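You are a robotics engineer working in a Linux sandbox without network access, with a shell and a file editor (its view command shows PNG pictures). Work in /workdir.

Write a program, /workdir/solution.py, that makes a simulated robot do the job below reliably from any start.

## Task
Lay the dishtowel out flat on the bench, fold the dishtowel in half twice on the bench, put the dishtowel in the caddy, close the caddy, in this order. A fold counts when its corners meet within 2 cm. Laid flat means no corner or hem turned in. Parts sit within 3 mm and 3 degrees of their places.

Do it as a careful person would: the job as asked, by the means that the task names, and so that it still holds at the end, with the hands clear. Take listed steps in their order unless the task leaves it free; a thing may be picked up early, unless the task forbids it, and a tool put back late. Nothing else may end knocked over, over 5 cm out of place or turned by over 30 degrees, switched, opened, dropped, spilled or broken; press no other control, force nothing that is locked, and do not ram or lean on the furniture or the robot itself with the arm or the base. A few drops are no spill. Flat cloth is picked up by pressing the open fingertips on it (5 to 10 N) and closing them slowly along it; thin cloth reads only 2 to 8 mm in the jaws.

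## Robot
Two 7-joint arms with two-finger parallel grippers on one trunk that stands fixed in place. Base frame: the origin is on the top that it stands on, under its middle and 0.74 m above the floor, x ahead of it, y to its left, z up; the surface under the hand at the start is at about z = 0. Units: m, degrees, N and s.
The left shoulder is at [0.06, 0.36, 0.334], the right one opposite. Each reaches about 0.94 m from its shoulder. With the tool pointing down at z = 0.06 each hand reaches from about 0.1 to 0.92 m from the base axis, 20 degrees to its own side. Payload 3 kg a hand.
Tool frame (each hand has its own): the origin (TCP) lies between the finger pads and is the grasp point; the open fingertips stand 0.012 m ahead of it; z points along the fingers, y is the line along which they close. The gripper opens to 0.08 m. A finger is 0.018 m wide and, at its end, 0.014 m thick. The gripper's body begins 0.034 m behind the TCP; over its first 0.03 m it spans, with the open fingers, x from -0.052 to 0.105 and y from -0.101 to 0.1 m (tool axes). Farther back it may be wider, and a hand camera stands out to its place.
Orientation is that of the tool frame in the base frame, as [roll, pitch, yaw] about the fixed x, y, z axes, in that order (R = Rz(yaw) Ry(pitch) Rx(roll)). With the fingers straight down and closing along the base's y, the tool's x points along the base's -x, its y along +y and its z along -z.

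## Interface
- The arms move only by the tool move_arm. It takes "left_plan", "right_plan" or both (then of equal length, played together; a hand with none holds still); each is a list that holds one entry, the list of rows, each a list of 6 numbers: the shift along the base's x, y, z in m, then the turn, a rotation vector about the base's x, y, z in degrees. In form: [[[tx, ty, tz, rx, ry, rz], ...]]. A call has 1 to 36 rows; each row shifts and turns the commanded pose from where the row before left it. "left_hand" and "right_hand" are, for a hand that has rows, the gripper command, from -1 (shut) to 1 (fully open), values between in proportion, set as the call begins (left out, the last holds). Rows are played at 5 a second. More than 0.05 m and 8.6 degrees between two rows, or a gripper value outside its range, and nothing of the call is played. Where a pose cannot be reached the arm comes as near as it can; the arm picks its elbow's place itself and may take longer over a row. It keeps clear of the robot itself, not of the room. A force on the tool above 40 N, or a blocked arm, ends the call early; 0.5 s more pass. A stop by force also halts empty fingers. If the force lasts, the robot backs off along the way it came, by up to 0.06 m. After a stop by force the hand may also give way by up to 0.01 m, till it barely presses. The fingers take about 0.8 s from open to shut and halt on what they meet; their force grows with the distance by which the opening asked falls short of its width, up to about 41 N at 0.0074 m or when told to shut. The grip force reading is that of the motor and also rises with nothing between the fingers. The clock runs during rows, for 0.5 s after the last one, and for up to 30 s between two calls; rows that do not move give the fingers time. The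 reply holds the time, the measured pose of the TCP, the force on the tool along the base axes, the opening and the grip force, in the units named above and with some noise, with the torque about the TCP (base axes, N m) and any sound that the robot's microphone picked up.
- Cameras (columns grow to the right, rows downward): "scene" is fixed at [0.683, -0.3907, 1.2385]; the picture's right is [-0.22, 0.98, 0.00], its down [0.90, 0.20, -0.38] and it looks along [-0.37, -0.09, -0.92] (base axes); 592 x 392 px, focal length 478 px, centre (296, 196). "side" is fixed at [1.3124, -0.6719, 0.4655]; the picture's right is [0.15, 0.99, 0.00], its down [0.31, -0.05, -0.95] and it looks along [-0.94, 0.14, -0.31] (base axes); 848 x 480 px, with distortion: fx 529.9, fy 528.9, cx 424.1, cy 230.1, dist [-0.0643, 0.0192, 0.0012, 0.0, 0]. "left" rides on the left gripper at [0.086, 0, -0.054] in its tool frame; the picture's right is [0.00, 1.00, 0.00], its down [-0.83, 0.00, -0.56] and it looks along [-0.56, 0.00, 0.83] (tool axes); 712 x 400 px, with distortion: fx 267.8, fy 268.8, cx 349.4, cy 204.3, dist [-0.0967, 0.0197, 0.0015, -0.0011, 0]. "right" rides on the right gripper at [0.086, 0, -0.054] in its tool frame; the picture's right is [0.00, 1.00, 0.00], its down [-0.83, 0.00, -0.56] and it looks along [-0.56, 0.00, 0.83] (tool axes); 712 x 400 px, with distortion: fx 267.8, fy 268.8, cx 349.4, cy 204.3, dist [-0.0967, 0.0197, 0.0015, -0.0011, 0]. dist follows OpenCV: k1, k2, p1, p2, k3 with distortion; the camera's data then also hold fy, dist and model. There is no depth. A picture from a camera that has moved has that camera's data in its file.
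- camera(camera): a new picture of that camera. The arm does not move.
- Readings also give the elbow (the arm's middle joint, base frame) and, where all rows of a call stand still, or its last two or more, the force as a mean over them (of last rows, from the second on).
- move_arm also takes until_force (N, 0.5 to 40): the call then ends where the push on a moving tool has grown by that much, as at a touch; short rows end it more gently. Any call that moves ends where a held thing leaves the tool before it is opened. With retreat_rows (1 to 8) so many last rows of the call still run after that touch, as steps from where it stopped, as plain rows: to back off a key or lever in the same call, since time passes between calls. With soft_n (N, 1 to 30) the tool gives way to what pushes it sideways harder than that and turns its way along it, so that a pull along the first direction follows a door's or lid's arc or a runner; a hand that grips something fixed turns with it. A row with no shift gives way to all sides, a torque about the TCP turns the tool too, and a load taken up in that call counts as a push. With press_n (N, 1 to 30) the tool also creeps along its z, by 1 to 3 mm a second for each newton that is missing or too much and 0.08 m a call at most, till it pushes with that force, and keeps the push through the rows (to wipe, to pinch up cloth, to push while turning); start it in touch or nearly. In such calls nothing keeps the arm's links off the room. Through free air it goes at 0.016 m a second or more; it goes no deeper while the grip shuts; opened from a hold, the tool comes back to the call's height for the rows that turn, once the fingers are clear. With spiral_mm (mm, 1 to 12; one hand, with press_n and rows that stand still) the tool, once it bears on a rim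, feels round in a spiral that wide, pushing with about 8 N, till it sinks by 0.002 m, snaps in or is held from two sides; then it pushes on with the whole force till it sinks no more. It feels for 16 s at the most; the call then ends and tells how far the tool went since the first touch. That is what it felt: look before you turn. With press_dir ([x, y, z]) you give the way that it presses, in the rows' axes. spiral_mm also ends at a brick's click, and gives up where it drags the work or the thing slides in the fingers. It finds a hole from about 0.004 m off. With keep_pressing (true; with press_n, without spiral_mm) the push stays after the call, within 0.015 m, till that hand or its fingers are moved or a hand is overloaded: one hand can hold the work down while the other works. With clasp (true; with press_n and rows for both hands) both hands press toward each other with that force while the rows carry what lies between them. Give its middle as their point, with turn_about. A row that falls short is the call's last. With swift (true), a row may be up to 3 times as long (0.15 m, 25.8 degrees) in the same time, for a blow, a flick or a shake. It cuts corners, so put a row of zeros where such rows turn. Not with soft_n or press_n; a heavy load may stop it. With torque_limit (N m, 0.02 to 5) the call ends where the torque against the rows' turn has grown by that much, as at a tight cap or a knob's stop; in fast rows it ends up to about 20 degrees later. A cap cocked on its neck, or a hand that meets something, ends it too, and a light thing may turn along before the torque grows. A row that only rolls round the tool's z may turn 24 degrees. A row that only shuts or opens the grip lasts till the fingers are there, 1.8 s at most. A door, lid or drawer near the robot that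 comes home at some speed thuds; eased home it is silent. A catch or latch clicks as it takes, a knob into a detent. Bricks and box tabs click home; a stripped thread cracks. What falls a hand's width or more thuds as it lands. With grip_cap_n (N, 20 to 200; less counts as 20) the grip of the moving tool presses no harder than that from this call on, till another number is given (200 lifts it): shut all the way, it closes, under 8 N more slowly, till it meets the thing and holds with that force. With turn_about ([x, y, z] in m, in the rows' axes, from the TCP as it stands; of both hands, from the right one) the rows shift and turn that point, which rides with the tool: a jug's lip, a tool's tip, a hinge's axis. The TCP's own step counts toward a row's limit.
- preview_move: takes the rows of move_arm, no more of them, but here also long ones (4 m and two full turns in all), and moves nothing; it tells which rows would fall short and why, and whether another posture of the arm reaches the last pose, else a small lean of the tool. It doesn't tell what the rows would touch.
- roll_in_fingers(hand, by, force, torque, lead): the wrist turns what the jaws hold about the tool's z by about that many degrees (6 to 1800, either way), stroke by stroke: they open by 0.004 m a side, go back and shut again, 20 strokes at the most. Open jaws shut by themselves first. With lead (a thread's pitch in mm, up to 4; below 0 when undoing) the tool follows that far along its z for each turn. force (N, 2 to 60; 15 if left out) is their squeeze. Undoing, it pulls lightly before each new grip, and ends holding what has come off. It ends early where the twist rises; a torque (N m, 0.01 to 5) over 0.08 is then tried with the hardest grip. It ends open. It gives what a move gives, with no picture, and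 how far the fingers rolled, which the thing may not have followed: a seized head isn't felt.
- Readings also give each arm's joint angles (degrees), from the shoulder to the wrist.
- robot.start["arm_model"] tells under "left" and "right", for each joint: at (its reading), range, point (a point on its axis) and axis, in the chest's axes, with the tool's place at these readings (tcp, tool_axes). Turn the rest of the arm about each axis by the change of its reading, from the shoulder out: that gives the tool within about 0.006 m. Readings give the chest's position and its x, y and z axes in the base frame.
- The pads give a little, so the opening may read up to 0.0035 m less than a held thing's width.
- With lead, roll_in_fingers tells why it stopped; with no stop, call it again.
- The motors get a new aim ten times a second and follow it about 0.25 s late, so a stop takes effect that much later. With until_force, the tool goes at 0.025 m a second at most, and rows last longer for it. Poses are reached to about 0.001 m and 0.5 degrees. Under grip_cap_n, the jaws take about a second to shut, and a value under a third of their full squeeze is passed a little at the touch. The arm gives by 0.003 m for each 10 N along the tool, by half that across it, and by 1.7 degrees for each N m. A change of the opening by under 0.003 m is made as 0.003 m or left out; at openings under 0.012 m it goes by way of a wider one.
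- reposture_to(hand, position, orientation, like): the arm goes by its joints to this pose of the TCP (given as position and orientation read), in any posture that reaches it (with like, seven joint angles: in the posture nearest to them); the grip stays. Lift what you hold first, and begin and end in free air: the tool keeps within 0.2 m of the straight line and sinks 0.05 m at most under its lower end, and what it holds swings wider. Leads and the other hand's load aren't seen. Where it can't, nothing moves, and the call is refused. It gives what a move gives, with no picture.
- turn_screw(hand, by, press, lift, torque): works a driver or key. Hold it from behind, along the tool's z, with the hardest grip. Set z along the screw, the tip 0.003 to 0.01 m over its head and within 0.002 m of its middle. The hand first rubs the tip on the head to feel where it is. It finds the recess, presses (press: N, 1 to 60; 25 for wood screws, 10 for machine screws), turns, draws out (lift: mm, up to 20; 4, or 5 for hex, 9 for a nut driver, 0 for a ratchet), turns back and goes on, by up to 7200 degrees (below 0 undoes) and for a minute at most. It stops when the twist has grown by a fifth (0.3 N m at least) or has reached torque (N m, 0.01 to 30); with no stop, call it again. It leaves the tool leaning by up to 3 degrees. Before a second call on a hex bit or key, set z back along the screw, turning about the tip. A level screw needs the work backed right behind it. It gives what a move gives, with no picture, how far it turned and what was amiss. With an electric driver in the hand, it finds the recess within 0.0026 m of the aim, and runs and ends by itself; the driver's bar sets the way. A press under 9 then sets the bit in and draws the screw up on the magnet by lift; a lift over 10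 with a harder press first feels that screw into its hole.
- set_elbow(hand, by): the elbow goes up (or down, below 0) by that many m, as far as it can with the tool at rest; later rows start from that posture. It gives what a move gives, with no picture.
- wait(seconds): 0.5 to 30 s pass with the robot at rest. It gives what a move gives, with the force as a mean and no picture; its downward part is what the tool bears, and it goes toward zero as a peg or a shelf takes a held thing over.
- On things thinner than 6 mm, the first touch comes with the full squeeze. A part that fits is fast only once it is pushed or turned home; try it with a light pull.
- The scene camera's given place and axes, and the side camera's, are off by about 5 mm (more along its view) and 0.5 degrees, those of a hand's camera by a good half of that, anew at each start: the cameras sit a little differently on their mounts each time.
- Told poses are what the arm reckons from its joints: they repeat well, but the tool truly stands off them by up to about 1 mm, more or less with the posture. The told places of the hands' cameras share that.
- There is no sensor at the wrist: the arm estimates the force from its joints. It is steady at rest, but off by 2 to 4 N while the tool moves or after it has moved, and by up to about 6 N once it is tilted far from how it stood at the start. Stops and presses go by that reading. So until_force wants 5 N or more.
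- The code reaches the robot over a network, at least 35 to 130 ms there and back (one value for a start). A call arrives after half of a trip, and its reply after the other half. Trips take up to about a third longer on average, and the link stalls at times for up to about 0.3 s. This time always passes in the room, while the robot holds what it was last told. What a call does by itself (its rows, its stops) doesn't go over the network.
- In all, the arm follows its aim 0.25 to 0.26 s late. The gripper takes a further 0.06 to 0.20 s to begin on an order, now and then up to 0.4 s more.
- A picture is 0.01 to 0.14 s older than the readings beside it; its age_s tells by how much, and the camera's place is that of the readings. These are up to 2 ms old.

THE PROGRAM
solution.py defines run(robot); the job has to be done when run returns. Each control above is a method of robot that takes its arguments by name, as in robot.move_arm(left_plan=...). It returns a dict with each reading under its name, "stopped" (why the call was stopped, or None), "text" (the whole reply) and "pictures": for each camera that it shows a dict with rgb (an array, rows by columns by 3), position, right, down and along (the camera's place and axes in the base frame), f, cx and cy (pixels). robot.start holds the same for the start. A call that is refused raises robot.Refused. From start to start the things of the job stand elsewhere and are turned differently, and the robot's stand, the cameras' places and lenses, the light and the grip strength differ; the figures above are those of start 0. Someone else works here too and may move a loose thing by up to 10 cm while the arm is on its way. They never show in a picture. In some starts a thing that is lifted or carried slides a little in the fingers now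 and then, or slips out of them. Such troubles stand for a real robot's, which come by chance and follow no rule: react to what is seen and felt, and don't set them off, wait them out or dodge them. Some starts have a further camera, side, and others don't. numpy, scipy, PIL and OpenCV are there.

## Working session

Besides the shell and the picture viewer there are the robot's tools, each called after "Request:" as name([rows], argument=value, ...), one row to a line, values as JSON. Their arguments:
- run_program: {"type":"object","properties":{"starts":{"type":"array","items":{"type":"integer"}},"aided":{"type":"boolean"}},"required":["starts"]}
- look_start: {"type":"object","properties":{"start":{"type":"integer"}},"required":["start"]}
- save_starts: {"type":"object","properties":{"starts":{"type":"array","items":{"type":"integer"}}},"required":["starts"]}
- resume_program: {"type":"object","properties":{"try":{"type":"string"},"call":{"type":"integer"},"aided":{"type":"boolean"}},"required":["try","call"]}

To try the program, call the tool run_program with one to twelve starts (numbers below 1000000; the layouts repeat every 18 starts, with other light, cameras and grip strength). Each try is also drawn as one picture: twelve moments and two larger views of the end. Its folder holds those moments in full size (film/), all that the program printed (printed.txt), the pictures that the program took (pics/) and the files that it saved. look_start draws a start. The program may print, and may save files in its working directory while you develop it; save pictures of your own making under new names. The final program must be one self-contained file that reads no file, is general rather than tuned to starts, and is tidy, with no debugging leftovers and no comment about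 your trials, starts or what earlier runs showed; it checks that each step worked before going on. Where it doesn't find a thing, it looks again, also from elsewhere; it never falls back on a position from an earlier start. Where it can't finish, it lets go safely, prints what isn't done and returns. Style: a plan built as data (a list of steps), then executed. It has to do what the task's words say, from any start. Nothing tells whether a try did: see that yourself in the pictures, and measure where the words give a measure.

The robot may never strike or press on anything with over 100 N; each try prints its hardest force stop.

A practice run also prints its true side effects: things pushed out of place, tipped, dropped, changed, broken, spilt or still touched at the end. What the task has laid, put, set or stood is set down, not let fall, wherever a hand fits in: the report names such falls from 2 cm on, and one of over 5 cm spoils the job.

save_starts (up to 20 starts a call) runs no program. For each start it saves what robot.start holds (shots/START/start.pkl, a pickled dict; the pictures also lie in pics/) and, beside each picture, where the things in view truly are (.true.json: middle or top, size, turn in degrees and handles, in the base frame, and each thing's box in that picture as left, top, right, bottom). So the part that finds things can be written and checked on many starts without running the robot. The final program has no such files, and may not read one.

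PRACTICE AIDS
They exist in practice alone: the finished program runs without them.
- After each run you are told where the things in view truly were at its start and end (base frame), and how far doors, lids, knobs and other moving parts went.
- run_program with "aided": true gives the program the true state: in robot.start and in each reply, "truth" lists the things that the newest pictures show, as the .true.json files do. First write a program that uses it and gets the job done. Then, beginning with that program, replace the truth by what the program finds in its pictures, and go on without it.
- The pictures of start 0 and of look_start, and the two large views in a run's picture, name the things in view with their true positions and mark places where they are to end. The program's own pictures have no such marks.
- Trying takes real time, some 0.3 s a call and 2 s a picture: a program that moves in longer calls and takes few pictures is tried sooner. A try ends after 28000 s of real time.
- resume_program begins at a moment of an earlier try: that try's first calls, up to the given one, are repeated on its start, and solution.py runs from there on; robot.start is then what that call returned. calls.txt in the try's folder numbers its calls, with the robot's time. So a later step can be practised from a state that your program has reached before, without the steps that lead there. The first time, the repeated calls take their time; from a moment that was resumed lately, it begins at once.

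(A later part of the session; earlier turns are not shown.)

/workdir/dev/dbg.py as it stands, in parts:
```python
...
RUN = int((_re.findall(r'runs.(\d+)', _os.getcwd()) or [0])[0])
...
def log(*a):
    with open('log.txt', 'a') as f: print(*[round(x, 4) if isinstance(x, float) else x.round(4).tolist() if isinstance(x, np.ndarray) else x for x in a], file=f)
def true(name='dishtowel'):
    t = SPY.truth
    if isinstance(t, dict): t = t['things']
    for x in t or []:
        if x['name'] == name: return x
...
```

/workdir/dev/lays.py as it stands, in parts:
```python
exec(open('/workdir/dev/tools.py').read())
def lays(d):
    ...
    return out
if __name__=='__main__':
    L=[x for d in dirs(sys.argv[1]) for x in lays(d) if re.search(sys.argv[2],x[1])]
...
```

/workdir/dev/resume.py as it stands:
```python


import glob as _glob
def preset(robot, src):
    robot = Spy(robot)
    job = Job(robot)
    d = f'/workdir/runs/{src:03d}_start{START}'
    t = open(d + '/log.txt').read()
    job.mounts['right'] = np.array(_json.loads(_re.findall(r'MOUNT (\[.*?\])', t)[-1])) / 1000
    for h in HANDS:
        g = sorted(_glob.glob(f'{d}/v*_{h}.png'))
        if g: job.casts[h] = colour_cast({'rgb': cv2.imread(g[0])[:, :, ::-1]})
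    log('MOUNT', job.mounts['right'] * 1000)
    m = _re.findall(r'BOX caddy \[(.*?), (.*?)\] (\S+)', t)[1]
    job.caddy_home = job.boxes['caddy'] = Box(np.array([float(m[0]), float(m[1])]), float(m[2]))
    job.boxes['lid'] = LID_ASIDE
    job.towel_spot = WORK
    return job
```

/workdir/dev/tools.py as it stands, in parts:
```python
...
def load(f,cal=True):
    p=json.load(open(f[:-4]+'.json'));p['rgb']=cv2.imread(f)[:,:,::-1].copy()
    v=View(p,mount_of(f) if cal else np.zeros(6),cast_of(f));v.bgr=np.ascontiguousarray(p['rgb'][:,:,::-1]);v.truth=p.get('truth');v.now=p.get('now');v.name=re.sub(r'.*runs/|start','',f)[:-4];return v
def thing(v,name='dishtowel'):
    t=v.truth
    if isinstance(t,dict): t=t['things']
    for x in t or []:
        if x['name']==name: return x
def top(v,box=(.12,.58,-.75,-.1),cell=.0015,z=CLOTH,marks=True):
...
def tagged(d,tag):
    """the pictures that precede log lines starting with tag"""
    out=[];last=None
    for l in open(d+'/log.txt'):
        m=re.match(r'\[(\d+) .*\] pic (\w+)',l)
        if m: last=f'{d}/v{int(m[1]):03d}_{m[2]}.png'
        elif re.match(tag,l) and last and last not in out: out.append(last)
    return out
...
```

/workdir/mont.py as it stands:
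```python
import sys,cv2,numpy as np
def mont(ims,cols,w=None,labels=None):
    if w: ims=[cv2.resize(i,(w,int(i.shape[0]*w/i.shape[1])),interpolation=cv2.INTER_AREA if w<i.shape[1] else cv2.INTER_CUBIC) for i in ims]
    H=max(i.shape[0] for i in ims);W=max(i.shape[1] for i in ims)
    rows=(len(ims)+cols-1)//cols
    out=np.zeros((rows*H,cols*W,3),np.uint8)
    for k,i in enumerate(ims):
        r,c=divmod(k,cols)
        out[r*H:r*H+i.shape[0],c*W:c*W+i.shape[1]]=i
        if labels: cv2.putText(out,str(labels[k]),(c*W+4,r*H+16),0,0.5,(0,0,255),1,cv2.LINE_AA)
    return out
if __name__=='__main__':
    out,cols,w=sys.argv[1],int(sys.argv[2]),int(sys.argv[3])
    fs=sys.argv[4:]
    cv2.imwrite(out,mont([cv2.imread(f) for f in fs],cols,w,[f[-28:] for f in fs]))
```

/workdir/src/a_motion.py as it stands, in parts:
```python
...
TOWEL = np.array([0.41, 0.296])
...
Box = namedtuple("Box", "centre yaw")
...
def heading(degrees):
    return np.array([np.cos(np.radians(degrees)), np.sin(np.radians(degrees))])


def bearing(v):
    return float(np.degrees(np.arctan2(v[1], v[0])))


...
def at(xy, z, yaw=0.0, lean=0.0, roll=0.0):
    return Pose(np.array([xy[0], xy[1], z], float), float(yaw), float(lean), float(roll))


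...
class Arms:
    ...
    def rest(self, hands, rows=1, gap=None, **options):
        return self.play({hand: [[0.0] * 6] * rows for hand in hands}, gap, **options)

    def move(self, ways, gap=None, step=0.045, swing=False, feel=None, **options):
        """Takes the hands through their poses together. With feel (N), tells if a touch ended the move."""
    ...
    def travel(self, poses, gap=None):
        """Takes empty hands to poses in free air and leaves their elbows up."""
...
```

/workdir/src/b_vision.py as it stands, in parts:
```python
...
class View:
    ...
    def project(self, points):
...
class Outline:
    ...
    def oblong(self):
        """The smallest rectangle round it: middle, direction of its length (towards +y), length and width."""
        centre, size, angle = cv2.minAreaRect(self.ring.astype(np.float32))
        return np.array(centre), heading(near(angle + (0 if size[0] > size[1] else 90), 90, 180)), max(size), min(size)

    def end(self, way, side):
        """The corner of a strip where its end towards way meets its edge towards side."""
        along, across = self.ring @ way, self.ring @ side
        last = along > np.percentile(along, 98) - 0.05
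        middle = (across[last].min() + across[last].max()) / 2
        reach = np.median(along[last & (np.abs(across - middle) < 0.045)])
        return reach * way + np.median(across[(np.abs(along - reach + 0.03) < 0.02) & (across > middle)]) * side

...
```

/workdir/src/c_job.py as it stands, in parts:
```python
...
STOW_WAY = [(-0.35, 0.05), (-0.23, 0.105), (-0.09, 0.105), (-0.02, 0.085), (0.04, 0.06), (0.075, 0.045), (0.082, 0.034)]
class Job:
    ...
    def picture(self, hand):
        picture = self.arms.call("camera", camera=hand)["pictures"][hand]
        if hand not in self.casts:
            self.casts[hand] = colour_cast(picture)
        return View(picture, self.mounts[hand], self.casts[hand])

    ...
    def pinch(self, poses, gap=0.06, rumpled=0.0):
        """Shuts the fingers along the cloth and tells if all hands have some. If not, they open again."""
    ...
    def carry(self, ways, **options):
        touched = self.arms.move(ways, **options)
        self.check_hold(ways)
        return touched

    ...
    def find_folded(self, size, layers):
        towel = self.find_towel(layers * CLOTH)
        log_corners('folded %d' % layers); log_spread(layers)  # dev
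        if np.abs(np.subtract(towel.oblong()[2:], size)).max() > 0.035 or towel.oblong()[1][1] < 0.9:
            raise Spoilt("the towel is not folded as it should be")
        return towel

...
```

```bash
cd /workdir && ./lg 036_start109 170 | sed -n '/^\[100 /,/^\[140 /p' | grep -v -E 'shape|BOX'
```

```text
[100 t=206.2] L[0.48,0.4,0.3] F-0.3 g59.9/0 j-50  
[101 t=209.3] R[0.445,-0.44,0.31] F-0.9 g60.2/0 j-21  
[102 t=209.3] pic right [[0.464,-0.653,0.007],[0.478,-0.24,0.018],[0.47,-0.232,0.003],[0.463,-0.647,0.003]] 0.5 0.022
TOWEL 0.5119 [0.4057,-0.4469] [0.0298,0.9996] 0.4284 0.1532 [2.7,3.3,3.4,6.2]
TRUE folded 2 [[464,-653,7],[478,-240,18],[470,-232,3],[463,-647,3]] 0.5 0.022
SPREAD 2 [[1,-6],[8,-8]]
PINCH {'right': [0.406,-0.26,0.02,-1.71,0.0,-6.0]}
[103 t=212.2] R[0.406,-0.262,0.11] F-0.1 g55.2/0 j-4 
[104 t=213.4] R[0.407,-0.261,0.032] F0.9 g55.2/0 j-8  
[105 t=214.9] R[0.406,-0.259,0.02] F0.6 g55.1/0 j-8  
[106 t=216.5] R[0.406,-0.2595,0.0178] F8.8 g55.0/0 j-8 press_n=9.00 
[107 t=218.5] R[0.407,-0.26,0.017] F8.7 g8.7/33 j-9 
[108 t=220.9] R[0.4,-0.433,0.163] F-0.2 g8.1/32 j2  
[109 t=220.9] pic right [[0.467,-0.635,0.007],[0.467,-0.408,0.155],[0.452,-0.406,0.129],[0.466,-0.629,0.003]] 0.29 0.172
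END [0.4726,-0.6416]
[110 t=223.0] R[0.4,-0.583,0.042] F1.3 g7.9/30 j-8  
GOAL [0.4004,-0.5824]
[111 t=224.2] R[0.401,-0.583,0.042] F0.4 g49.6/0 j-8 
[112 t=225.6] R[0.399,-0.625,0.111] F-0.6 g49.6/0 j-24  
STEP put the towel in the caddy
[113 t=227.2] R[0.441,-0.537,0.31] F0.9 g49.6/0 j-17  
[114 t=227.2] pic right [[0.467,-0.637,0.007],[0.473,-0.64,0.011],[0.466,-0.63,0.028],[0.466,-0.631,0.003]] 0.27 0.034
TOWEL 0.2591 [0.4013,-0.5335] [0.0437,0.999] 0.2139 0.1532 [2.3,2.4,2.7,3.2]
TRUE folded 4 [[467,-637,7],[473,-640,11],[466,-630,28],[466,-631,3]] 0.27 0.034
SPREAD 4 =12
[115 t=227.2] pic side [[0.467,-0.637,0.007],[0.473,-0.64,0.011],[0.466,-0.63,0.028],[0.466,-0.631,0.003]] 0.27 0.034
[116 t=231.3] R[0.382,0.059,0.3] F0.3 g49.6/0 j17  
[117 t=231.3] pic right [[0.467,-0.637,0.007],[0.473,-0.64,0.011],[0.466,-0.63,0.028],[0.466,-0.631,0.003]] 0.27 0.034
[118 t=235.5] R[0.42,-0.55,0.3] F0.6 g49.6/0 j-20  
[119 t=237.8] L[0.342,0.157,0.12] F-1.6 g29.9/0 j-31 
[120 t=238.6] L[0.341,0.158,0.076] F-1.9 g29.9/0 j-29  
[121 t=240.3] L[0.3424,0.158,0.0476] F-1.1 g29.9/0 j-26 until_force=6 
[122 t=241.5] L[0.342,0.158,0.048] F-1.1 g2.9/40 j-26 
[123 t=244.7] L[0.499,-0.034,0.048] F-1.1 g2.9/40 j-15  
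[124 t=245.9] L[0.499,-0.034,0.048] F-0.7 g29.9/0 j-15 
[125 t=247.1] L[0.5,-0.034,0.111] F-0.8 g29.9/0 j-18  
[126 t=250.4] L[0.48,0.4,0.3] F-0.9 g29.9/0 j-37  
[127 t=254.6] R[0.442,-0.035,0.3] F0.1 g49.6/0 j14  
[128 t=254.6] pic right [[0.467,-0.637,0.007],[0.473,-0.64,0.011],[0.466,-0.63,0.028],[0.466,-0.631,0.003]] 0.27 0.034
[129 t=258.7] R[0.442,-0.533,0.31] F-0.2 g49.6/0 j-14  
[130 t=258.7] pic right [[0.467,-0.637,0.007],[0.473,-0.64,0.011],[0.466,-0.63,0.028],[0.466,-0.631,0.003]] 0.27 0.034
TOWEL 0.2592 [0.4016,-0.5338] [0.0445,0.999] 0.2139 0.1534 [2.1,2.4,2.8,3.3]
TRUE folded 4 [[467,-637,7],[473,-640,11],[466,-630,28],[466,-631,3]] 0.27 0.034
SPREAD 4 =12
PINCH {'right': [0.405,-0.456,0.025,-2.553,0.0,-12.0]}
[131 t=260.4] R[0.405,-0.456,0.11] F0.0 g59.6/0 j-7 
[132 t=262.1] R[0.403,-0.458,0.037] F1.5 g59.6/0 j-16  
[133 t=263.1] R[0.405,-0.456,0.025] F2.5 g59.6/0 j-17  
[134 t=264.7] R[0.4052,-0.4563,0.0231] F7.5 g59.5/0 j-17 press_n=9.00 
[135 t=266.8] R[0.406,-0.457,0.023] F5.0 g13.5/40 j-18 
[136 t=273.4] R[0.4,0.047,0.032] F0.6 g12.9/38 j21  
[137 t=275.2] R[0.4,0.047,0.032] F1.6 g39.7/0 j21 
[138 t=276.3] R[0.401,0.047,0.11] F-0.1 g39.9/0 j28  
[139 t=277.9] R[0.441,-0.035,0.311] F-0.2 g39.9/0 j32  
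[140 t=277.9] pic right [[0.471,-0.122,0.011],[0.477,-0.121,0.016],[0.476,-0.107,0.03],[0.467,-0.123,0.007]] 0.26 0.037
```

```bash
cd /workdir && cat > dev/x2.py <<'E'
def rel(tag):
    C = np.array(true()['own_corners']) * 1000
    log('REL', tag, C[3].round().astype(int).tolist(), [(C[i] - C[3]).round().astype(int).tolist() for i in (0, 1, 2)])
def snap(job, tag, cam='right'):
    job.arms.robot.camera(camera=cam); rel(tag)
LOW = STOW_WAY
HIGH = [(-0.35, 0.07), (-0.25, 0.15), (-0.06, 0.17), (0.0, 0.13), (0.05, 0.08), (0.075, 0.05), (0.082, 0.034)]
V = {42: {}, 43: dict(way=HIGH), 44: dict(gap=0.04), 45: dict(out=0.012), 46: dict(out=-0.015, roll=0)}
def run(robot):
    job = preset(robot, 36); v = V[RUN]; log('NOTE', v)
    caddy = job.boxes['caddy'] = Box(np.array([0.4009, -0.035]), -90.0); job.towel_spot = np.array([0.4016, -0.5338])
    packet = job.find_folded(TOWEL / 2, 4); rel('bench')
    centre, along = packet.oblong()[:2]
    front, gap, roll = heading(bearing(along) - 90), v.get('gap', .06), v.get('roll', -12)
    spine = centre + ((packet.end(along, front) - centre) @ along) * along
    job.pinch({"right": at(spine - (gap / 2 - v.get('out', 0.003)) * along, 0.025, bearing(front), 0, roll)}, gap)
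    snap(job, 'pinched')
    way = [at(caddy.centre - shift * heading(caddy.yaw), z, caddy.yaw + 90, 0, roll * min(1, (z - 0.02) / 0.06)) for shift, z in v.get('way', LOW)]
    for a, b in ((0, 1), (1, 2), (2, 3), (3, 5), (5, 9)):
        job.carry({"right": way[a:b]}, step=0.02); snap(job, b, 'side')
    job.arms.rest(["right"], gap=0.04)
    job.towel_spot = caddy.centre
    job.find_folded(TOWEL / 2, 5); rel('in')
E
./build "dev/resume.py dev/x2.py"
```

```text
 1152  6553 57469 solution.py
```

Request:
resume_program(try="036_start109", call=129, aided=true)

```text
start 109: the program ran to its end; ended at 286 s after 22 calls; force stops 0; side effects: none; picture: runs/042_start109/film.png
truly, at the start (base frame, m): dishtowel middle [0.083, -0.719, 0.018], its own corners [[0.127, -0.78, 0.003], [0.159, -0.612, 0.003], [-0.033, -0.658, 0.003], [0.028, -0.878, 0.003]], 34% lying open; bench top [0.152, -0.235, 0.0], turned 90.0 degrees; towel box top [0.342, 0.06, 0.004], turned 90.0 degrees; caddy lid middle [0.391, -0.618, 0.018], turned 14.0 degrees; caddy middle [0.342, 0.06, 0.028], turned 90.0 degrees
truly, at the end (base frame, m): dishtowel middle [0.403, -0.019, 0.016], its own corners [[0.465, -0.124, 0.012], [0.469, -0.125, 0.018], [0.467, -0.111, 0.031], [0.465, -0.125, 0.007]], 26% lying open; bench top [0.152, -0.235, 0.0], turned 90.0 degrees; towel box top [0.401, -0.034, 0.004], turned 0.0 degrees; caddy lid middle [0.399, -0.81, 0.018], turned 90.0 degrees; caddy middle [0.401, -0.034, 0.028], turned 0.0 degrees
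```

Request:
resume_program(try="036_start109", call=129, aided=true)

```text
start 109: the program ran to its end; ended at 287 s after 22 calls; force stops 0; side effects: none; picture: runs/043_start109/film.png
truly, at the start (base frame, m): dishtowel middle [0.083, -0.719, 0.018], its own corners [[0.127, -0.78, 0.003], [0.159, -0.612, 0.003], [-0.033, -0.658, 0.003], [0.028, -0.878, 0.003]], 34% lying open; bench top [0.152, -0.235, 0.0], turned 90.0 degrees; towel box top [0.342, 0.06, 0.004], turned 90.0 degrees; caddy lid middle [0.391, -0.618, 0.018], turned 14.0 degrees; caddy middle [0.342, 0.06, 0.028], turned 90.0 degrees
truly, at the end (base frame, m): dishtowel middle [0.405, -0.018, 0.016], its own corners [[0.475, -0.121, 0.012], [0.48, -0.119, 0.017], [0.48, -0.104, 0.031], [0.474, -0.12, 0.007]], 26% lying open; bench top [0.152, -0.235, 0.0], turned 90.0 degrees; towel box top [0.401, -0.034, 0.004], turned 0.0 degrees; caddy lid middle [0.399, -0.81, 0.018], turned 90.0 degrees; caddy middle [0.401, -0.034, 0.028], turned 0.0 degrees
```

Request:
resume_program(try="036_start109", call=129, aided=true)

```text
start 109: the program ran to its end; ended at 282 s after 23 calls; force stops 0; side effects: none; picture: runs/044_start109/film.png
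truly, at the start (base frame, m): dishtowel middle [0.083, -0.719, 0.018], its own corners [[0.127, -0.78, 0.003], [0.159, -0.612, 0.003], [-0.033, -0.658, 0.003], [0.028, -0.878, 0.003]], 34% lying open; bench top [0.152, -0.235, 0.0], turned 90.0 degrees; towel box top [0.342, 0.06, 0.004], turned 90.0 degrees; caddy lid middle [0.391, -0.618, 0.018], turned 14.0 degrees; caddy middle [0.342, 0.06, 0.028], turned 90.0 degrees
truly, at the end (base frame, m): dishtowel middle [0.398, -0.038, 0.016], its own corners [[0.456, -0.14, 0.013], [0.458, -0.142, 0.018], [0.458, -0.128, 0.031], [0.456, -0.157, 0.007]], 26% lying open; bench top [0.152, -0.235, 0.0], turned 90.0 degrees; towel box top [0.401, -0.034, 0.004], turned 0.0 degrees; caddy lid middle [0.399, -0.81, 0.018], turned 90.0 degrees; caddy middle [0.401, -0.034, 0.028], turned 0.0 degrees
```

Request:
resume_program(try="036_start109", call=129, aided=true)

```text
start 109: the program ran to its end; ended at 281 s after 22 calls; force stops 0; side effects: none; picture: runs/045_start109/film.png
truly, at the start (base frame, m): dishtowel middle [0.083, -0.719, 0.018], its own corners [[0.127, -0.78, 0.003], [0.159, -0.612, 0.003], [-0.033, -0.658, 0.003], [0.028, -0.878, 0.003]], 34% lying open; bench top [0.152, -0.235, 0.0], turned 90.0 degrees; towel box top [0.342, 0.06, 0.004], turned 90.0 degrees; caddy lid middle [0.391, -0.618, 0.018], turned 14.0 degrees; caddy middle [0.342, 0.06, 0.028], turned 90.0 degrees
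truly, at the end (base frame, m): dishtowel middle [0.403, -0.016, 0.016], its own corners [[0.466, -0.121, 0.012], [0.474, -0.121, 0.017], [0.473, -0.107, 0.031], [0.466, -0.12, 0.007]], 26% lying open; bench top [0.152, -0.235, 0.0], turned 90.0 degrees; towel box top [0.401, -0.034, 0.004], turned 0.0 degrees; caddy lid middle [0.399, -0.81, 0.018], turned 90.0 degrees; caddy middle [0.401, -0.034, 0.028], turned 0.0 degrees
```

Request:
resume_program(try="036_start109", call=129, aided=true)

```text
start 109: the program ran to its end; ended at 282 s after 22 calls; force stops 0; side effects: none; picture: runs/046_start109/film.png
truly, at the start (base frame, m): dishtowel middle [0.083, -0.719, 0.018], its own corners [[0.127, -0.78, 0.003], [0.159, -0.612, 0.003], [-0.033, -0.658, 0.003], [0.028, -0.878, 0.003]], 34% lying open; bench top [0.152, -0.235, 0.0], turned 90.0 degrees; towel box top [0.342, 0.06, 0.004], turned 90.0 degrees; caddy lid middle [0.391, -0.618, 0.018], turned 14.0 degrees; caddy middle [0.342, 0.06, 0.028], turned 90.0 degrees
truly, at the end (base frame, m): dishtowel middle [0.405, -0.022, 0.018], its own corners [[0.469, -0.109, 0.011], [0.476, -0.108, 0.015], [0.474, -0.094, 0.03], [0.439, -0.158, 0.037]], 25% lying open; bench top [0.152, -0.235, 0.0], turned 90.0 degrees; towel box top [0.401, -0.034, 0.004], turned 0.0 degrees; caddy lid middle [0.399, -0.81, 0.018], turned 90.0 degrees; caddy middle [0.401, -0.034, 0.028], turned 0.0 degrees
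```

```bash
cd /workdir; for r in 042 043 044 045 046; do ./lg ${r}_start109 190 | grep -E '^(NOTE|REL|TROU)' | uniq | cut -c1-130; ./lg ${r}_start109 | grep -o 'g[01]\?[0-9]\.[0-9]/[0-9]*' | tr '\n' ' '; echo; done
```

```text
NOTE {}
REL bench [466,-631,3] [[1,-6,4],[7,-9,8],[0,1,25]]
REL pinched [464,-624,3] [[1,-5,4],[7,-8,8],[1,5,24]]
REL 1 [462,-544,3] [[1,-5,4],[7,-8,8],[2,5,24]]
REL 2 [460,-392,3] [[1,-5,4],[7,-8,8],[2,4,24]]
REL 3 [461,-259,3] [[1,-5,4],[7,-8,9],[2,4,23]]
REL 5 [465,-158,17] [[0,0,8],[3,0,19],[1,12,24]]
REL 9 [465,-125,7] [[0,1,5],[4,0,11],[1,14,24]]
REL in [465,-125,7] [[0,1,5],[4,0,11],[2,14,24]]
g13.8/36 g13.6/35 g13.5/35 g13.5/34 g13.5/34 g13.3/33 
NOTE {'way': [(-0.35,0.07),(-0.25,0.15),(-0.06,0.17),(0.0,0.13),(0.05,0.08),(0.075,0.05),(0.082,0.034)]}
REL bench [466,-631,3] [[1,-6,4],[7,-9,8],[0,1,25]]
REL pinched [465,-624,3] [[1,-6,4],[7,-8,8],[2,5,24]]
REL 1 [470,-533,3] [[1,-6,4],[7,-8,8],[1,5,25]]
REL 2 [473,-347,3] [[2,-5,3],[8,-7,7],[3,1,22]]
REL 3 [467,-171,7] [[2,-9,8],[9,-19,18],[11,-25,45]]
REL 5 [477,-137,7] [[2,-2,5],[6,-1,10],[6,14,24]]
REL 9 [474,-120,7] [[1,-1,5],[6,1,10],[5,16,24]]
REL in [474,-120,7] [[1,-1,5],[6,1,10],[6,16,24]]
g14.1/34 g13.8/33 g13.7/32 g13.7/33 g13.7/32 g13.5/32 
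NOTE {'gap': 0.04}
REL bench [466,-631,3] [[1,-6,4],[7,-9,8],[0,1,25]]
REL pinched [464,-627,3] [[1,-6,4],[7,-9,8],[1,3,24]]
REL 1 [458,-559,3] [[1,-5,4],[6,-8,8],[1,4,24]]
REL 2 [454,-406,3] [[1,-6,4],[7,-8,8],[1,4,25]]
REL 3 [450,-281,3] [[1,-6,4],[6,-8,9],[3,5,24]]
REL 5 [455,-158,47] [[0,5,-3],[2,4,10],[1,18,11]]
REL 9 [456,-157,7] [[0,17,6],[2,15,11],[1,30,24]]
REL in [456,-157,7] [[0,17,6],[2,15,11],[2,29,24]]
g12.4/39 g12.0/37 g11.8/36 g11.8/36 g11.9/36 g11.7/36 
NOTE {'out': 0.012}
REL bench [466,-631,3] [[1,-6,4],[7,-9,8],[0,1,25]]
REL pinched [464,-613,3] [[1,-5,4],[7,-8,8],[1,3,25]]
REL 1 [467,-539,3] [[1,-5,4],[7,-8,8],[1,3,25]]
REL 2 [471,-384,3] [[1,-6,4],[7,-8,8],[1,1,25]]
REL 3 [470,-251,3] [[1,-6,4],[7,-8,8],[2,1,23]]
REL 5 [467,-156,7] [[0,-1,6],[7,-2,17],[4,9,29]]
REL 9 [466,-120,7] [[0,-1,5],[7,-1,10],[5,11,24]]
REL in [466,-120,7] [[0,-1,5],[8,-1,10],[7,13,24]]
g12.2/39 g11.9/38 g11.9/38 g11.8/37 g11.8/37 g11.6/36 
NOTE {'out': -0.015,'roll': 0}
REL bench [466,-631,3] [[1,-6,4],[7,-9,8],[0,1,25]]
REL pinched [464,-622,3] [[1,-6,4],[7,-9,8],[1,2,24]]
REL 1 [465,-528,3] [[1,-5,4],[8,-7,9],[1,5,24]]
REL 2 [467,-378,3] [[1,-2,5],[7,-4,9],[2,6,24]]
REL 3 [468,-249,3] [[2,1,5],[8,0,10],[3,8,24]]
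REL 5 [449,-158,49] [[20,15,-36],[27,15,-32],[25,28,-18]]
REL 9 [439,-158,37] [[30,49,-25],[37,51,-22],[35,65,-7]]
REL in [439,-158,37] [[30,49,-26],[37,50,-22],[35,64,-7]]
g12.5/38 g12.2/37 g12.2/37 g12.2/37 g12.2/37 g12.2/38 
```

```bash
cd /workdir && cat > dev/x2.py <<'E'
def rel(tag):
    C = np.array(true()['own_corners']) * 1000
    log('REL', tag, C[3].round().astype(int).tolist(), [(C[i] - C[3]).round().astype(int).tolist() for i in (0, 1, 2)])
def snap(job, tag, cam='right'):
    job.arms.robot.camera(camera=cam); rel(tag)
W1 = [(-0.35, 0.05, -5), (-0.23, 0.11, 10), (-0.09, 0.115, 20), (-0.02, 0.10, 20), (0.05, 0.075, 20), (0.10, 0.05, 20), (0.10, 0.042, 20)]
W2 = [(-0.35, 0.07, -5), (-0.25, 0.15, 10), (-0.06, 0.17, 25), (0.0, 0.13, 25), (0.05, 0.085, 25), (0.10, 0.055, 25), (0.10, 0.048, 25)]
V = {47: dict(way=W1, out=0.01), 48: dict(way=W2, out=0.01), 49: dict(way=W1, out=0.018, gap=0.07, roll=-20)}
def run(robot):
    job = preset(robot, 36); v = V[RUN]; log('NOTE', v)
    caddy = job.boxes['caddy'] = Box(np.array([0.4009, -0.035]), -90.0); job.towel_spot = np.array([0.4016, -0.5338])
    packet = job.find_folded(TOWEL / 2, 4); rel('bench')
    centre, along = packet.oblong()[:2]
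    front, gap, roll = heading(bearing(along) - 90), v.get('gap', .06), v.get('roll', -12)
    spine = centre + ((packet.end(along, front) - centre) @ along) * along
    job.pinch({"right": at(spine - (gap / 2 - v.get('out', 0.003)) * along, 0.025, bearing(front), 0, roll)}, gap)
    way = [at(caddy.centre - shift * heading(caddy.yaw), z, caddy.yaw + 90, 0, r) for shift, z, r in v['way']]
    for a, b in ((0, 3), (3, 9)):
        job.carry({"right": way[a:b]}, step=0.02); snap(job, b, 'side')
    job.arms.move({'right': way[-1]._replace(p=way[-1].p - [0, .01, 0])}, gap=0.035)
    job.arms.rest(["right"], gap=0.035)
    job.arms.move({'right': at(way[-1].p - [0, .03, 0], 0.11)})
    job.towel_spot = caddy.centre
    job.find_folded(TOWEL / 2, 5); rel('in')
E
./build "dev/resume.py dev/x2.py"
```

```text
 1153  6579 57689 solution.py
```

Request:
resume_program(try="036_start109", call=129, aided=true)

```text
start 109: the program ran to its end; ended at 280 s after 16 calls; force stops 0; side effects: none; picture: runs/047_start109/film.png
truly, at the start (base frame, m): dishtowel middle [0.083, -0.719, 0.018], its own corners [[0.127, -0.78, 0.003], [0.159, -0.612, 0.003], [-0.033, -0.658, 0.003], [0.028, -0.878, 0.003]], 34% lying open; bench top [0.152, -0.235, 0.0], turned 90.0 degrees; towel box top [0.342, 0.06, 0.004], turned 90.0 degrees; caddy lid middle [0.391, -0.618, 0.018], turned 14.0 degrees; caddy middle [0.342, 0.06, 0.028], turned 90.0 degrees
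truly, at the end (base frame, m): dishtowel middle [0.405, 0.006, 0.019], its own corners [[0.47, -0.089, 0.013], [0.475, -0.092, 0.017], [0.47, -0.085, 0.031], [0.469, -0.102, 0.007]], 25% lying open; bench top [0.152, -0.235, 0.0], turned 90.0 degrees; towel box top [0.401, -0.034, 0.004], turned 0.0 degrees; caddy lid middle [0.399, -0.81, 0.018], turned 90.0 degrees; caddy middle [0.401, -0.034, 0.028], turned 0.0 degrees
```

Request:
resume_program(try="036_start109", call=129, aided=true)

```text
start 109: the program ran to its end; ended at 281 s after 16 calls; force stops 0; side effects: none; picture: runs/048_start109/film.png
truly, at the start (base frame, m): dishtowel middle [0.083, -0.719, 0.018], its own corners [[0.127, -0.78, 0.003], [0.159, -0.612, 0.003], [-0.033, -0.658, 0.003], [0.028, -0.878, 0.003]], 34% lying open; bench top [0.152, -0.235, 0.0], turned 90.0 degrees; towel box top [0.342, 0.06, 0.004], turned 90.0 degrees; caddy lid middle [0.391, -0.618, 0.018], turned 14.0 degrees; caddy middle [0.342, 0.06, 0.028], turned 90.0 degrees
truly, at the end (base frame, m): dishtowel middle [0.405, 0.009, 0.02], its own corners [[0.472, -0.084, 0.012], [0.478, -0.088, 0.016], [0.474, -0.08, 0.031], [0.469, -0.1, 0.007]], 24% lying open; bench top [0.152, -0.235, 0.0], turned 90.0 degrees; towel box top [0.401, -0.034, 0.004], turned 0.0 degrees; caddy lid middle [0.399, -0.81, 0.018], turned 90.0 degrees; caddy middle [0.401, -0.034, 0.028], turned 0.0 degrees
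```

Request:
resume_program(try="036_start109", call=129, aided=true)

```text
start 109: the program ran to its end; ended at 281 s after 16 calls; force stops 0; side effects: none; picture: runs/049_start109/film.png
truly, at the start (base frame, m): dishtowel middle [0.083, -0.719, 0.018], its own corners [[0.127, -0.78, 0.003], [0.159, -0.612, 0.003], [-0.033, -0.658, 0.003], [0.028, -0.878, 0.003]], 34% lying open; bench top [0.152, -0.235, 0.0], turned 90.0 degrees; towel box top [0.342, 0.06, 0.004], turned 90.0 degrees; caddy lid middle [0.391, -0.618, 0.018], turned 14.0 degrees; caddy middle [0.342, 0.06, 0.028], turned 90.0 degrees
truly, at the end (base frame, m): dishtowel middle [0.404, -0.008, 0.017], its own corners [[0.469, -0.115, 0.012], [0.474, -0.107, 0.016], [0.471, -0.098, 0.032], [0.471, -0.109, 0.007]], 25% lying open; bench top [0.152, -0.235, 0.0], turned 90.0 degrees; towel box top [0.401, -0.034, 0.004], turned 0.0 degrees; caddy lid middle [0.399, -0.81, 0.018], turned 90.0 degrees; caddy middle [0.401, -0.034, 0.028], turned 0.0 degrees
```

```bash
cd /workdir; for r in 047 048 049; do ./lg ${r}_start109 190 | grep -E '^(REL|TROU)' | uniq | cut -c1-130; ./lg ${r}_start109 | grep -o 'F[-0-9.]* g[01]\?[0-9]\.[0-9]/[0-9]*' | tr '\n' ' '; echo; done; python3 - <<'E'
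exec(open('dev/tools.py').read())
ims=[]
for r in (42,47,48,49):
    v=load(tagged(f'/workdir/runs/0{r}_start109','SPREAD 5')[0]); ims.append(top(v,(.28,.52,-.19,.12),.0007,.018))
cv2.imwrite('m1.png',mont(ims,4))
E
```

```text
REL bench [466,-631,3] [[1,-6,4],[7,-9,8],[0,1,25]]
REL 3 [468,-240,3] [[2,-6,4],[8,-8,8],[4,-3,22]]
REL 9 [469,-102,7] [[1,14,6],[6,11,10],[1,17,23]]
REL in [469,-102,7] [[1,13,6],[6,10,10],[1,17,24]]
F5.9 g11.4/40 F0.4 g10.9/39 F1.8 g10.9/38 
REL bench [466,-631,3] [[1,-6,4],[7,-9,8],[0,1,25]]
REL 3 [465,-181,6] [[4,-3,22],[11,-7,26],[9,-17,48]]
REL 9 [469,-100,7] [[3,17,5],[9,12,9],[5,20,24]]
REL in [469,-100,7] [[3,16,5],[9,12,9],[5,20,24]]
F5.9 g11.4/40 F-0.7 g10.9/38 F0.8 g10.8/38 
REL bench [466,-631,3] [[1,-6,4],[7,-9,8],[0,1,25]]
REL 3 [469,-265,3] [[1,-6,4],[7,-1,7],[1,9,24]]
REL 9 [471,-109,7] [[-2,-6,5],[3,2,9],[0,12,24]]
REL in [471,-109,7] [[-2,-6,5],[3,2,9],[0,11,25]]
F0.6 g8.6/35 F-0.3 g8.0/33 F0.7 g8.0/33 
```

View /workdir/m1.png

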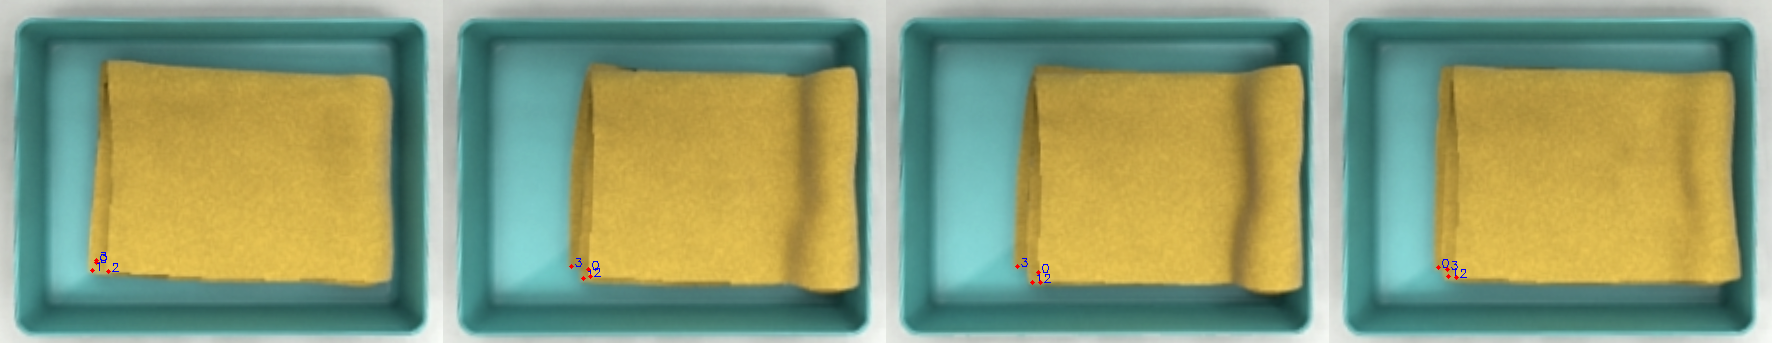

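```bash
cd /workdir && cat > dev/x3.py <<'E'
def run(robot):
    job = preset(robot, 36)
    c = np.array([0.468, -0.635]) if RUN == 50 else np.array([0.47, -0.645])
    job.arms.rest(['right'], gap=0.08)
    for yaw, out, z, lean in ((135, 0.05, 0.06, 0), (135, 0.0, 0.10, 0), (135, -0.06, 0.12, -20), (90, 0.05, 0.06, 0), (160, 0.05, 0.06, 0), (135, 0.08, 0.03, 10)):
        job.arms.travel({'right': at(c - out * heading(yaw), z, yaw, lean)}); job.picture('right')
    if RUN == 51:
        c = np.array([0.47, -0.24])
        for yaw, out, z, lean in ((180, 0.05, 0.06, 0), (200, 0.05, 0.06, 0), (200, 0.08, 0.03, 10)):
            job.arms.travel({'right': at(c - out * heading(yaw), 0.11, yaw, lean)});  job.arms.move({'right': at(c - out * heading(yaw), z, yaw, lean)}); job.picture('right')
E
./build "dev/resume.py dev/x3.py"
```

```text
 1139  6470 56743 solution.py
```

Request:
resume_program(try="036_start109", call=129, aided=true)

```text
start 109: the program ran to its end; ended at 277 s after 16 calls; force stops 0; side effects: none; picture: runs/050_start109/film.png
truly, at the start (base frame, m): dishtowel middle [0.083, -0.719, 0.018], its own corners [[0.127, -0.78, 0.003], [0.159, -0.612, 0.003], [-0.033, -0.658, 0.003], [0.028, -0.878, 0.003]], 34% lying open; bench top [0.152, -0.235, 0.0], turned 90.0 degrees; towel box top [0.342, 0.06, 0.004], turned 90.0 degrees; caddy lid middle [0.391, -0.618, 0.018], turned 14.0 degrees; caddy middle [0.342, 0.06, 0.028], turned 90.0 degrees
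truly, at the end (base frame, m): dishtowel middle [0.405, -0.534, 0.012], its own corners [[0.467, -0.637, 0.007], [0.473, -0.64, 0.011], [0.466, -0.63, 0.028], [0.466, -0.631, 0.003]], 27% lying open; bench top [0.152, -0.235, 0.0], turned 90.0 degrees; towel box top [0.401, -0.034, 0.004], turned 0.0 degrees; caddy lid middle [0.399, -0.81, 0.018], turned 90.0 degrees
```

Request:
resume_program(try="038_start109", call=151, aided=true)

```text
start 109: the program ran to its end; ended at 333 s after 29 calls; force stops 0; side effects: none; picture: runs/051_start109/film.png
truly, at the start (base frame, m): dishtowel middle [0.083, -0.719, 0.018], its own corners [[0.127, -0.78, 0.003], [0.159, -0.612, 0.003], [-0.033, -0.658, 0.003], [0.028, -0.878, 0.003]], 34% lying open; bench top [0.152, -0.235, 0.0], turned 90.0 degrees; towel box top [0.342, 0.06, 0.004], turned 90.0 degrees; caddy lid middle [0.391, -0.618, 0.018], turned 14.0 degrees; caddy middle [0.342, 0.06, 0.028], turned 90.0 degrees
truly, at the end (base frame, m): dishtowel middle [0.41, -0.441, 0.007], its own corners [[0.471, -0.652, 0.008], [0.474, -0.238, 0.004], [0.42, -0.246, 0.003], [0.469, -0.646, 0.003]], 50% lying open; bench top [0.152, -0.235, 0.0], turned 90.0 degrees; towel box top [0.342, 0.06, 0.004], turned 90.0 degrees; caddy lid middle [0.399, -0.81, 0.018], turned 90.0 degrees; caddy middle [0.342, 0.06, 0.028], turned 90.0 degrees
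```

```bash
cd /workdir; cat > dev/closeups.py <<'E'
exec(open('/workdir/dev/tools.py').read())
def crop(v,p,half=110,scale=1.5):
    q=v.project(np.array([p]))[0]
    im=cv2.getRectSubPix(v.bgr,(2*half,2*half),(float(q[0]),float(q[1])))
    im=np.clip(im*(200/max(np.percentile(im,85),1)),0,255).astype(np.uint8)
    im=cv2.resize(im,None,fx=scale,fy=scale,interpolation=cv2.INTER_CUBIC)
    for i,c in enumerate(thing(v)['own_corners']):
        r=(v.project(np.array([c]))[0]-q+half)*scale
        if abs(r).max()<1000: cv2.circle(im,(int(r[0]),int(r[1])),1,(0,0,255),-1);cv2.putText(im,str(i),(int(r[0])+3,int(r[1])),0,.35,(255,0,0))
    return im
if __name__=='__main__':
    ims=[]
    for r in (50,51):
        for k,f in enumerate(sorted(glob.glob(f'/workdir/runs/0{r}_start109/v*.png'))):
            v=load(f); ims.append(crop(v,[.468,-.64 if k<6 else -.24,.01]))
    cv2.imwrite('m1.png',mont(ims,5))
E
python3 dev/closeups.py
```

```text
(no output)
```

View /workdir/m1.png

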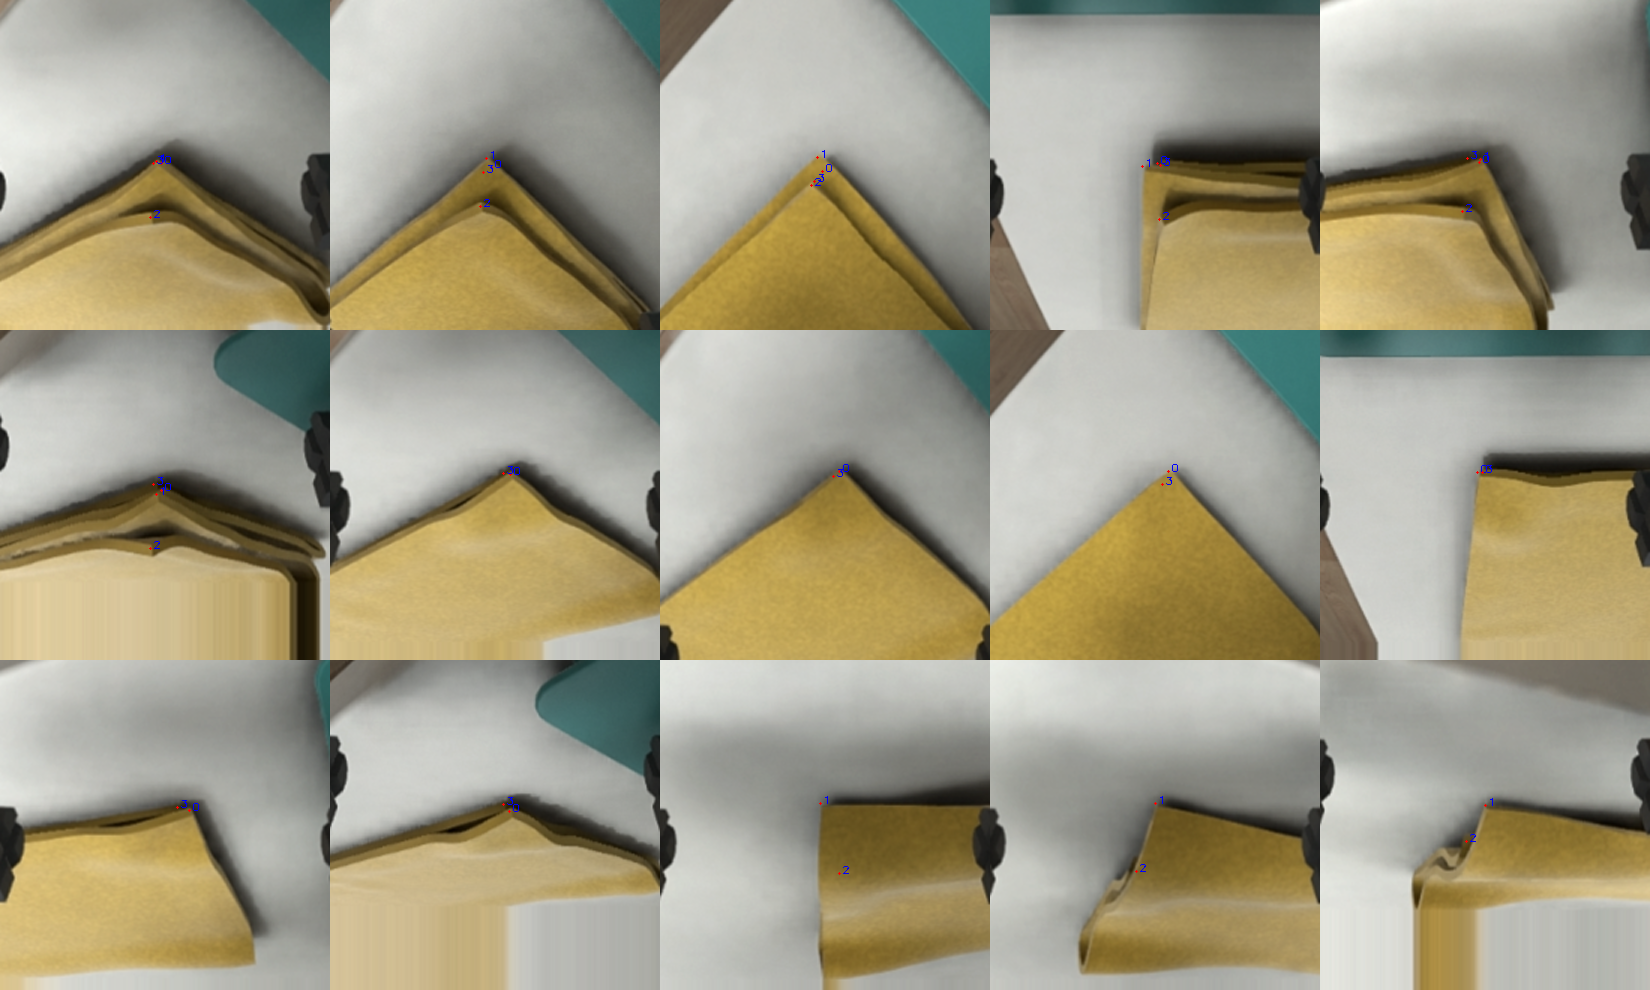

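```bash
cd /workdir && for s in 105 107 109; do ./lg 036_start$s 260 | sed -n '/STEP close the caddy/,$p' | tail -14 | grep -v shape; done; python3 - <<'E'
exec(open('dev/tools.py').read())
fs=[sorted(glob.glob(f'/workdir/runs/036_start{s}/v*_{c}.png'))[-1] for s,c in ((105,'right'),(109,'right'),(109,'side'))]
cv2.imwrite('m1.png',mont([cv2.imread(f) for f in fs],2,800))
E
```

```text
[207 t=399.4] R[0.4,-0.81,0.029] F-0.7 g17.8/36 j7 
[208 t=406.6] R[0.341,0.057,0.091] F-3.2 g17.8/36 j13  
[209 t=406.6] pic side [[0.426,0.112,0.013],[0.424,0.121,0.016],[0.403,0.148,0.013],[0.426,0.136,0.007]] 0.28 0.032
[210 t=409.4] R[0.3415,0.0571,0.0762] F-1.1 g17.8/36 j12 until_force=6 TOUCH
[211 t=410.6] R[0.342,0.057,0.076] F-1.5 g49.8/0 j12 
[212 t=411.6] R[0.341,0.057,0.141] F0.3 g49.8/0 j15  
LID height 0.0022
[213 t=413.7] R[0.381,0.058,0.299] F-2.2 g49.8/0 j16  
[214 t=413.7] pic right [[0.426,0.112,0.013],[0.424,0.12,0.016],[0.403,0.147,0.013],[0.426,0.136,0.007]] 0.28 0.032
  closed (Box(centre=array([0.34095633,0.05663058]),yaw=np.float64(-0.9013834222720334)),0.00021078917069275446)
{'name': 'caddy lid','centre': [0.341,0.058,0.065],'size': [0.2,0.26,0.036],'yaw': -91.0,'tilt': 0,'foot_top_z': [0.047,0.083]} {'name': 'caddy','centre': [0.341,0.058,0.028],'size': [0.2,0.26,0.055],'yaw': 90.0,'tilt': 0,'foot_top_z': [0.0,0.055]}
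SPREAD 9 =42
STEP take the hands away
[215 t=417.8] R[0.42,-0.55,0.3] F-1.2 g49.8/0 j-21  
[217 t=432.7] pic right [[0.429,0.022,0.017],[0.433,0.012,0.02],[0.403,0.038,0.023],[0.445,0.017,0.007]] 0.28 0.034
[218 t=434.5] R[0.48,-0.858,0.33] F0.6 g39.9/0 j30  
[219 t=434.5] pic right [[0.429,0.022,0.017],[0.433,0.012,0.02],[0.403,0.038,0.023],[0.445,0.017,0.007]] 0.28 0.034
BOX lid [0.4406,-0.8747] 1.9693 err [-0.3994,-0.7409] -0.0307 z 0.018 0
[220 t=436.2] R[0.44,-0.874,0.12] F0.9 g50.0/0 j31 
[221 t=437.2] R[0.442,-0.876,0.056] F1.0 g50.0/0 j27  
[222 t=438.9] R[0.4394,-0.8741,0.029] F0.2 g50.0/0 j26 until_force=6 
[223 t=440.1] R[0.439,-0.874,0.029] F0.2 g17.8/29 j26 
[224 t=447.2] R[0.343,-0.04,0.092] F-0.6 g17.8/29 j51  
[225 t=447.2] pic side [[0.429,0.022,0.017],[0.433,0.012,0.02],[0.403,0.038,0.023],[0.445,0.017,0.007]] 0.28 0.034
[226 t=449.6] R[0.342,-0.04,0.0799] F0.0 g17.8/29 j45 until_force=6 TOUCH
[227 t=450.8] R[0.343,-0.04,0.08] F0.9 g50.0/0 j46 
[161 t=314.9] R[0.399,-0.811,0.029] F0.8 g17.8/39 j2 
[162 t=322.1] R[0.34,0.059,0.092] F-2.8 g17.8/40 j6  
[163 t=322.1] pic side [[0.428,0.128,0.011],[0.428,0.134,0.016],[0.413,0.133,0.03],[0.43,0.124,0.007]] 0.26 0.037
[164 t=325.0] R[0.3399,0.058,0.0762] F-1.0 g17.8/40 j6 until_force=6 TOUCH
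[165 t=326.2] R[0.34,0.058,0.076] F1.0 g49.8/0 j6 
[166 t=327.2] R[0.339,0.058,0.14] F0.0 g49.8/0 j8  
LID height 0.0022
[167 t=328.6] R[0.38,0.057,0.3] F-0.6 g49.8/0 j8  
[168 t=328.6] pic right [[0.428,0.128,0.011],[0.428,0.134,0.016],[0.413,0.133,0.03],[0.43,0.124,0.007]] 0.26 0.037
  closed (Box(centre=array([0.33955112,0.05693813]),yaw=np.float64(-0.2554269074061608)),0.00045023327828074553)
{'name': 'caddy lid','centre': [0.34,0.058,0.065],'size': [0.2,0.26,0.036],'yaw': 90.0,'tilt': 0,'foot_top_z': [0.047,0.083]} {'name': 'caddy','centre': [0.34,0.059,0.028],'size': [0.2,0.26,0.055],'yaw': 90.0,'tilt': 0,'foot_top_z': [0.0,0.055]}
SPREAD 9 =19
STEP take the hands away
[169 t=333.5] R[0.421,-0.55,0.3] F0.0 g49.8/0 j-30  
```

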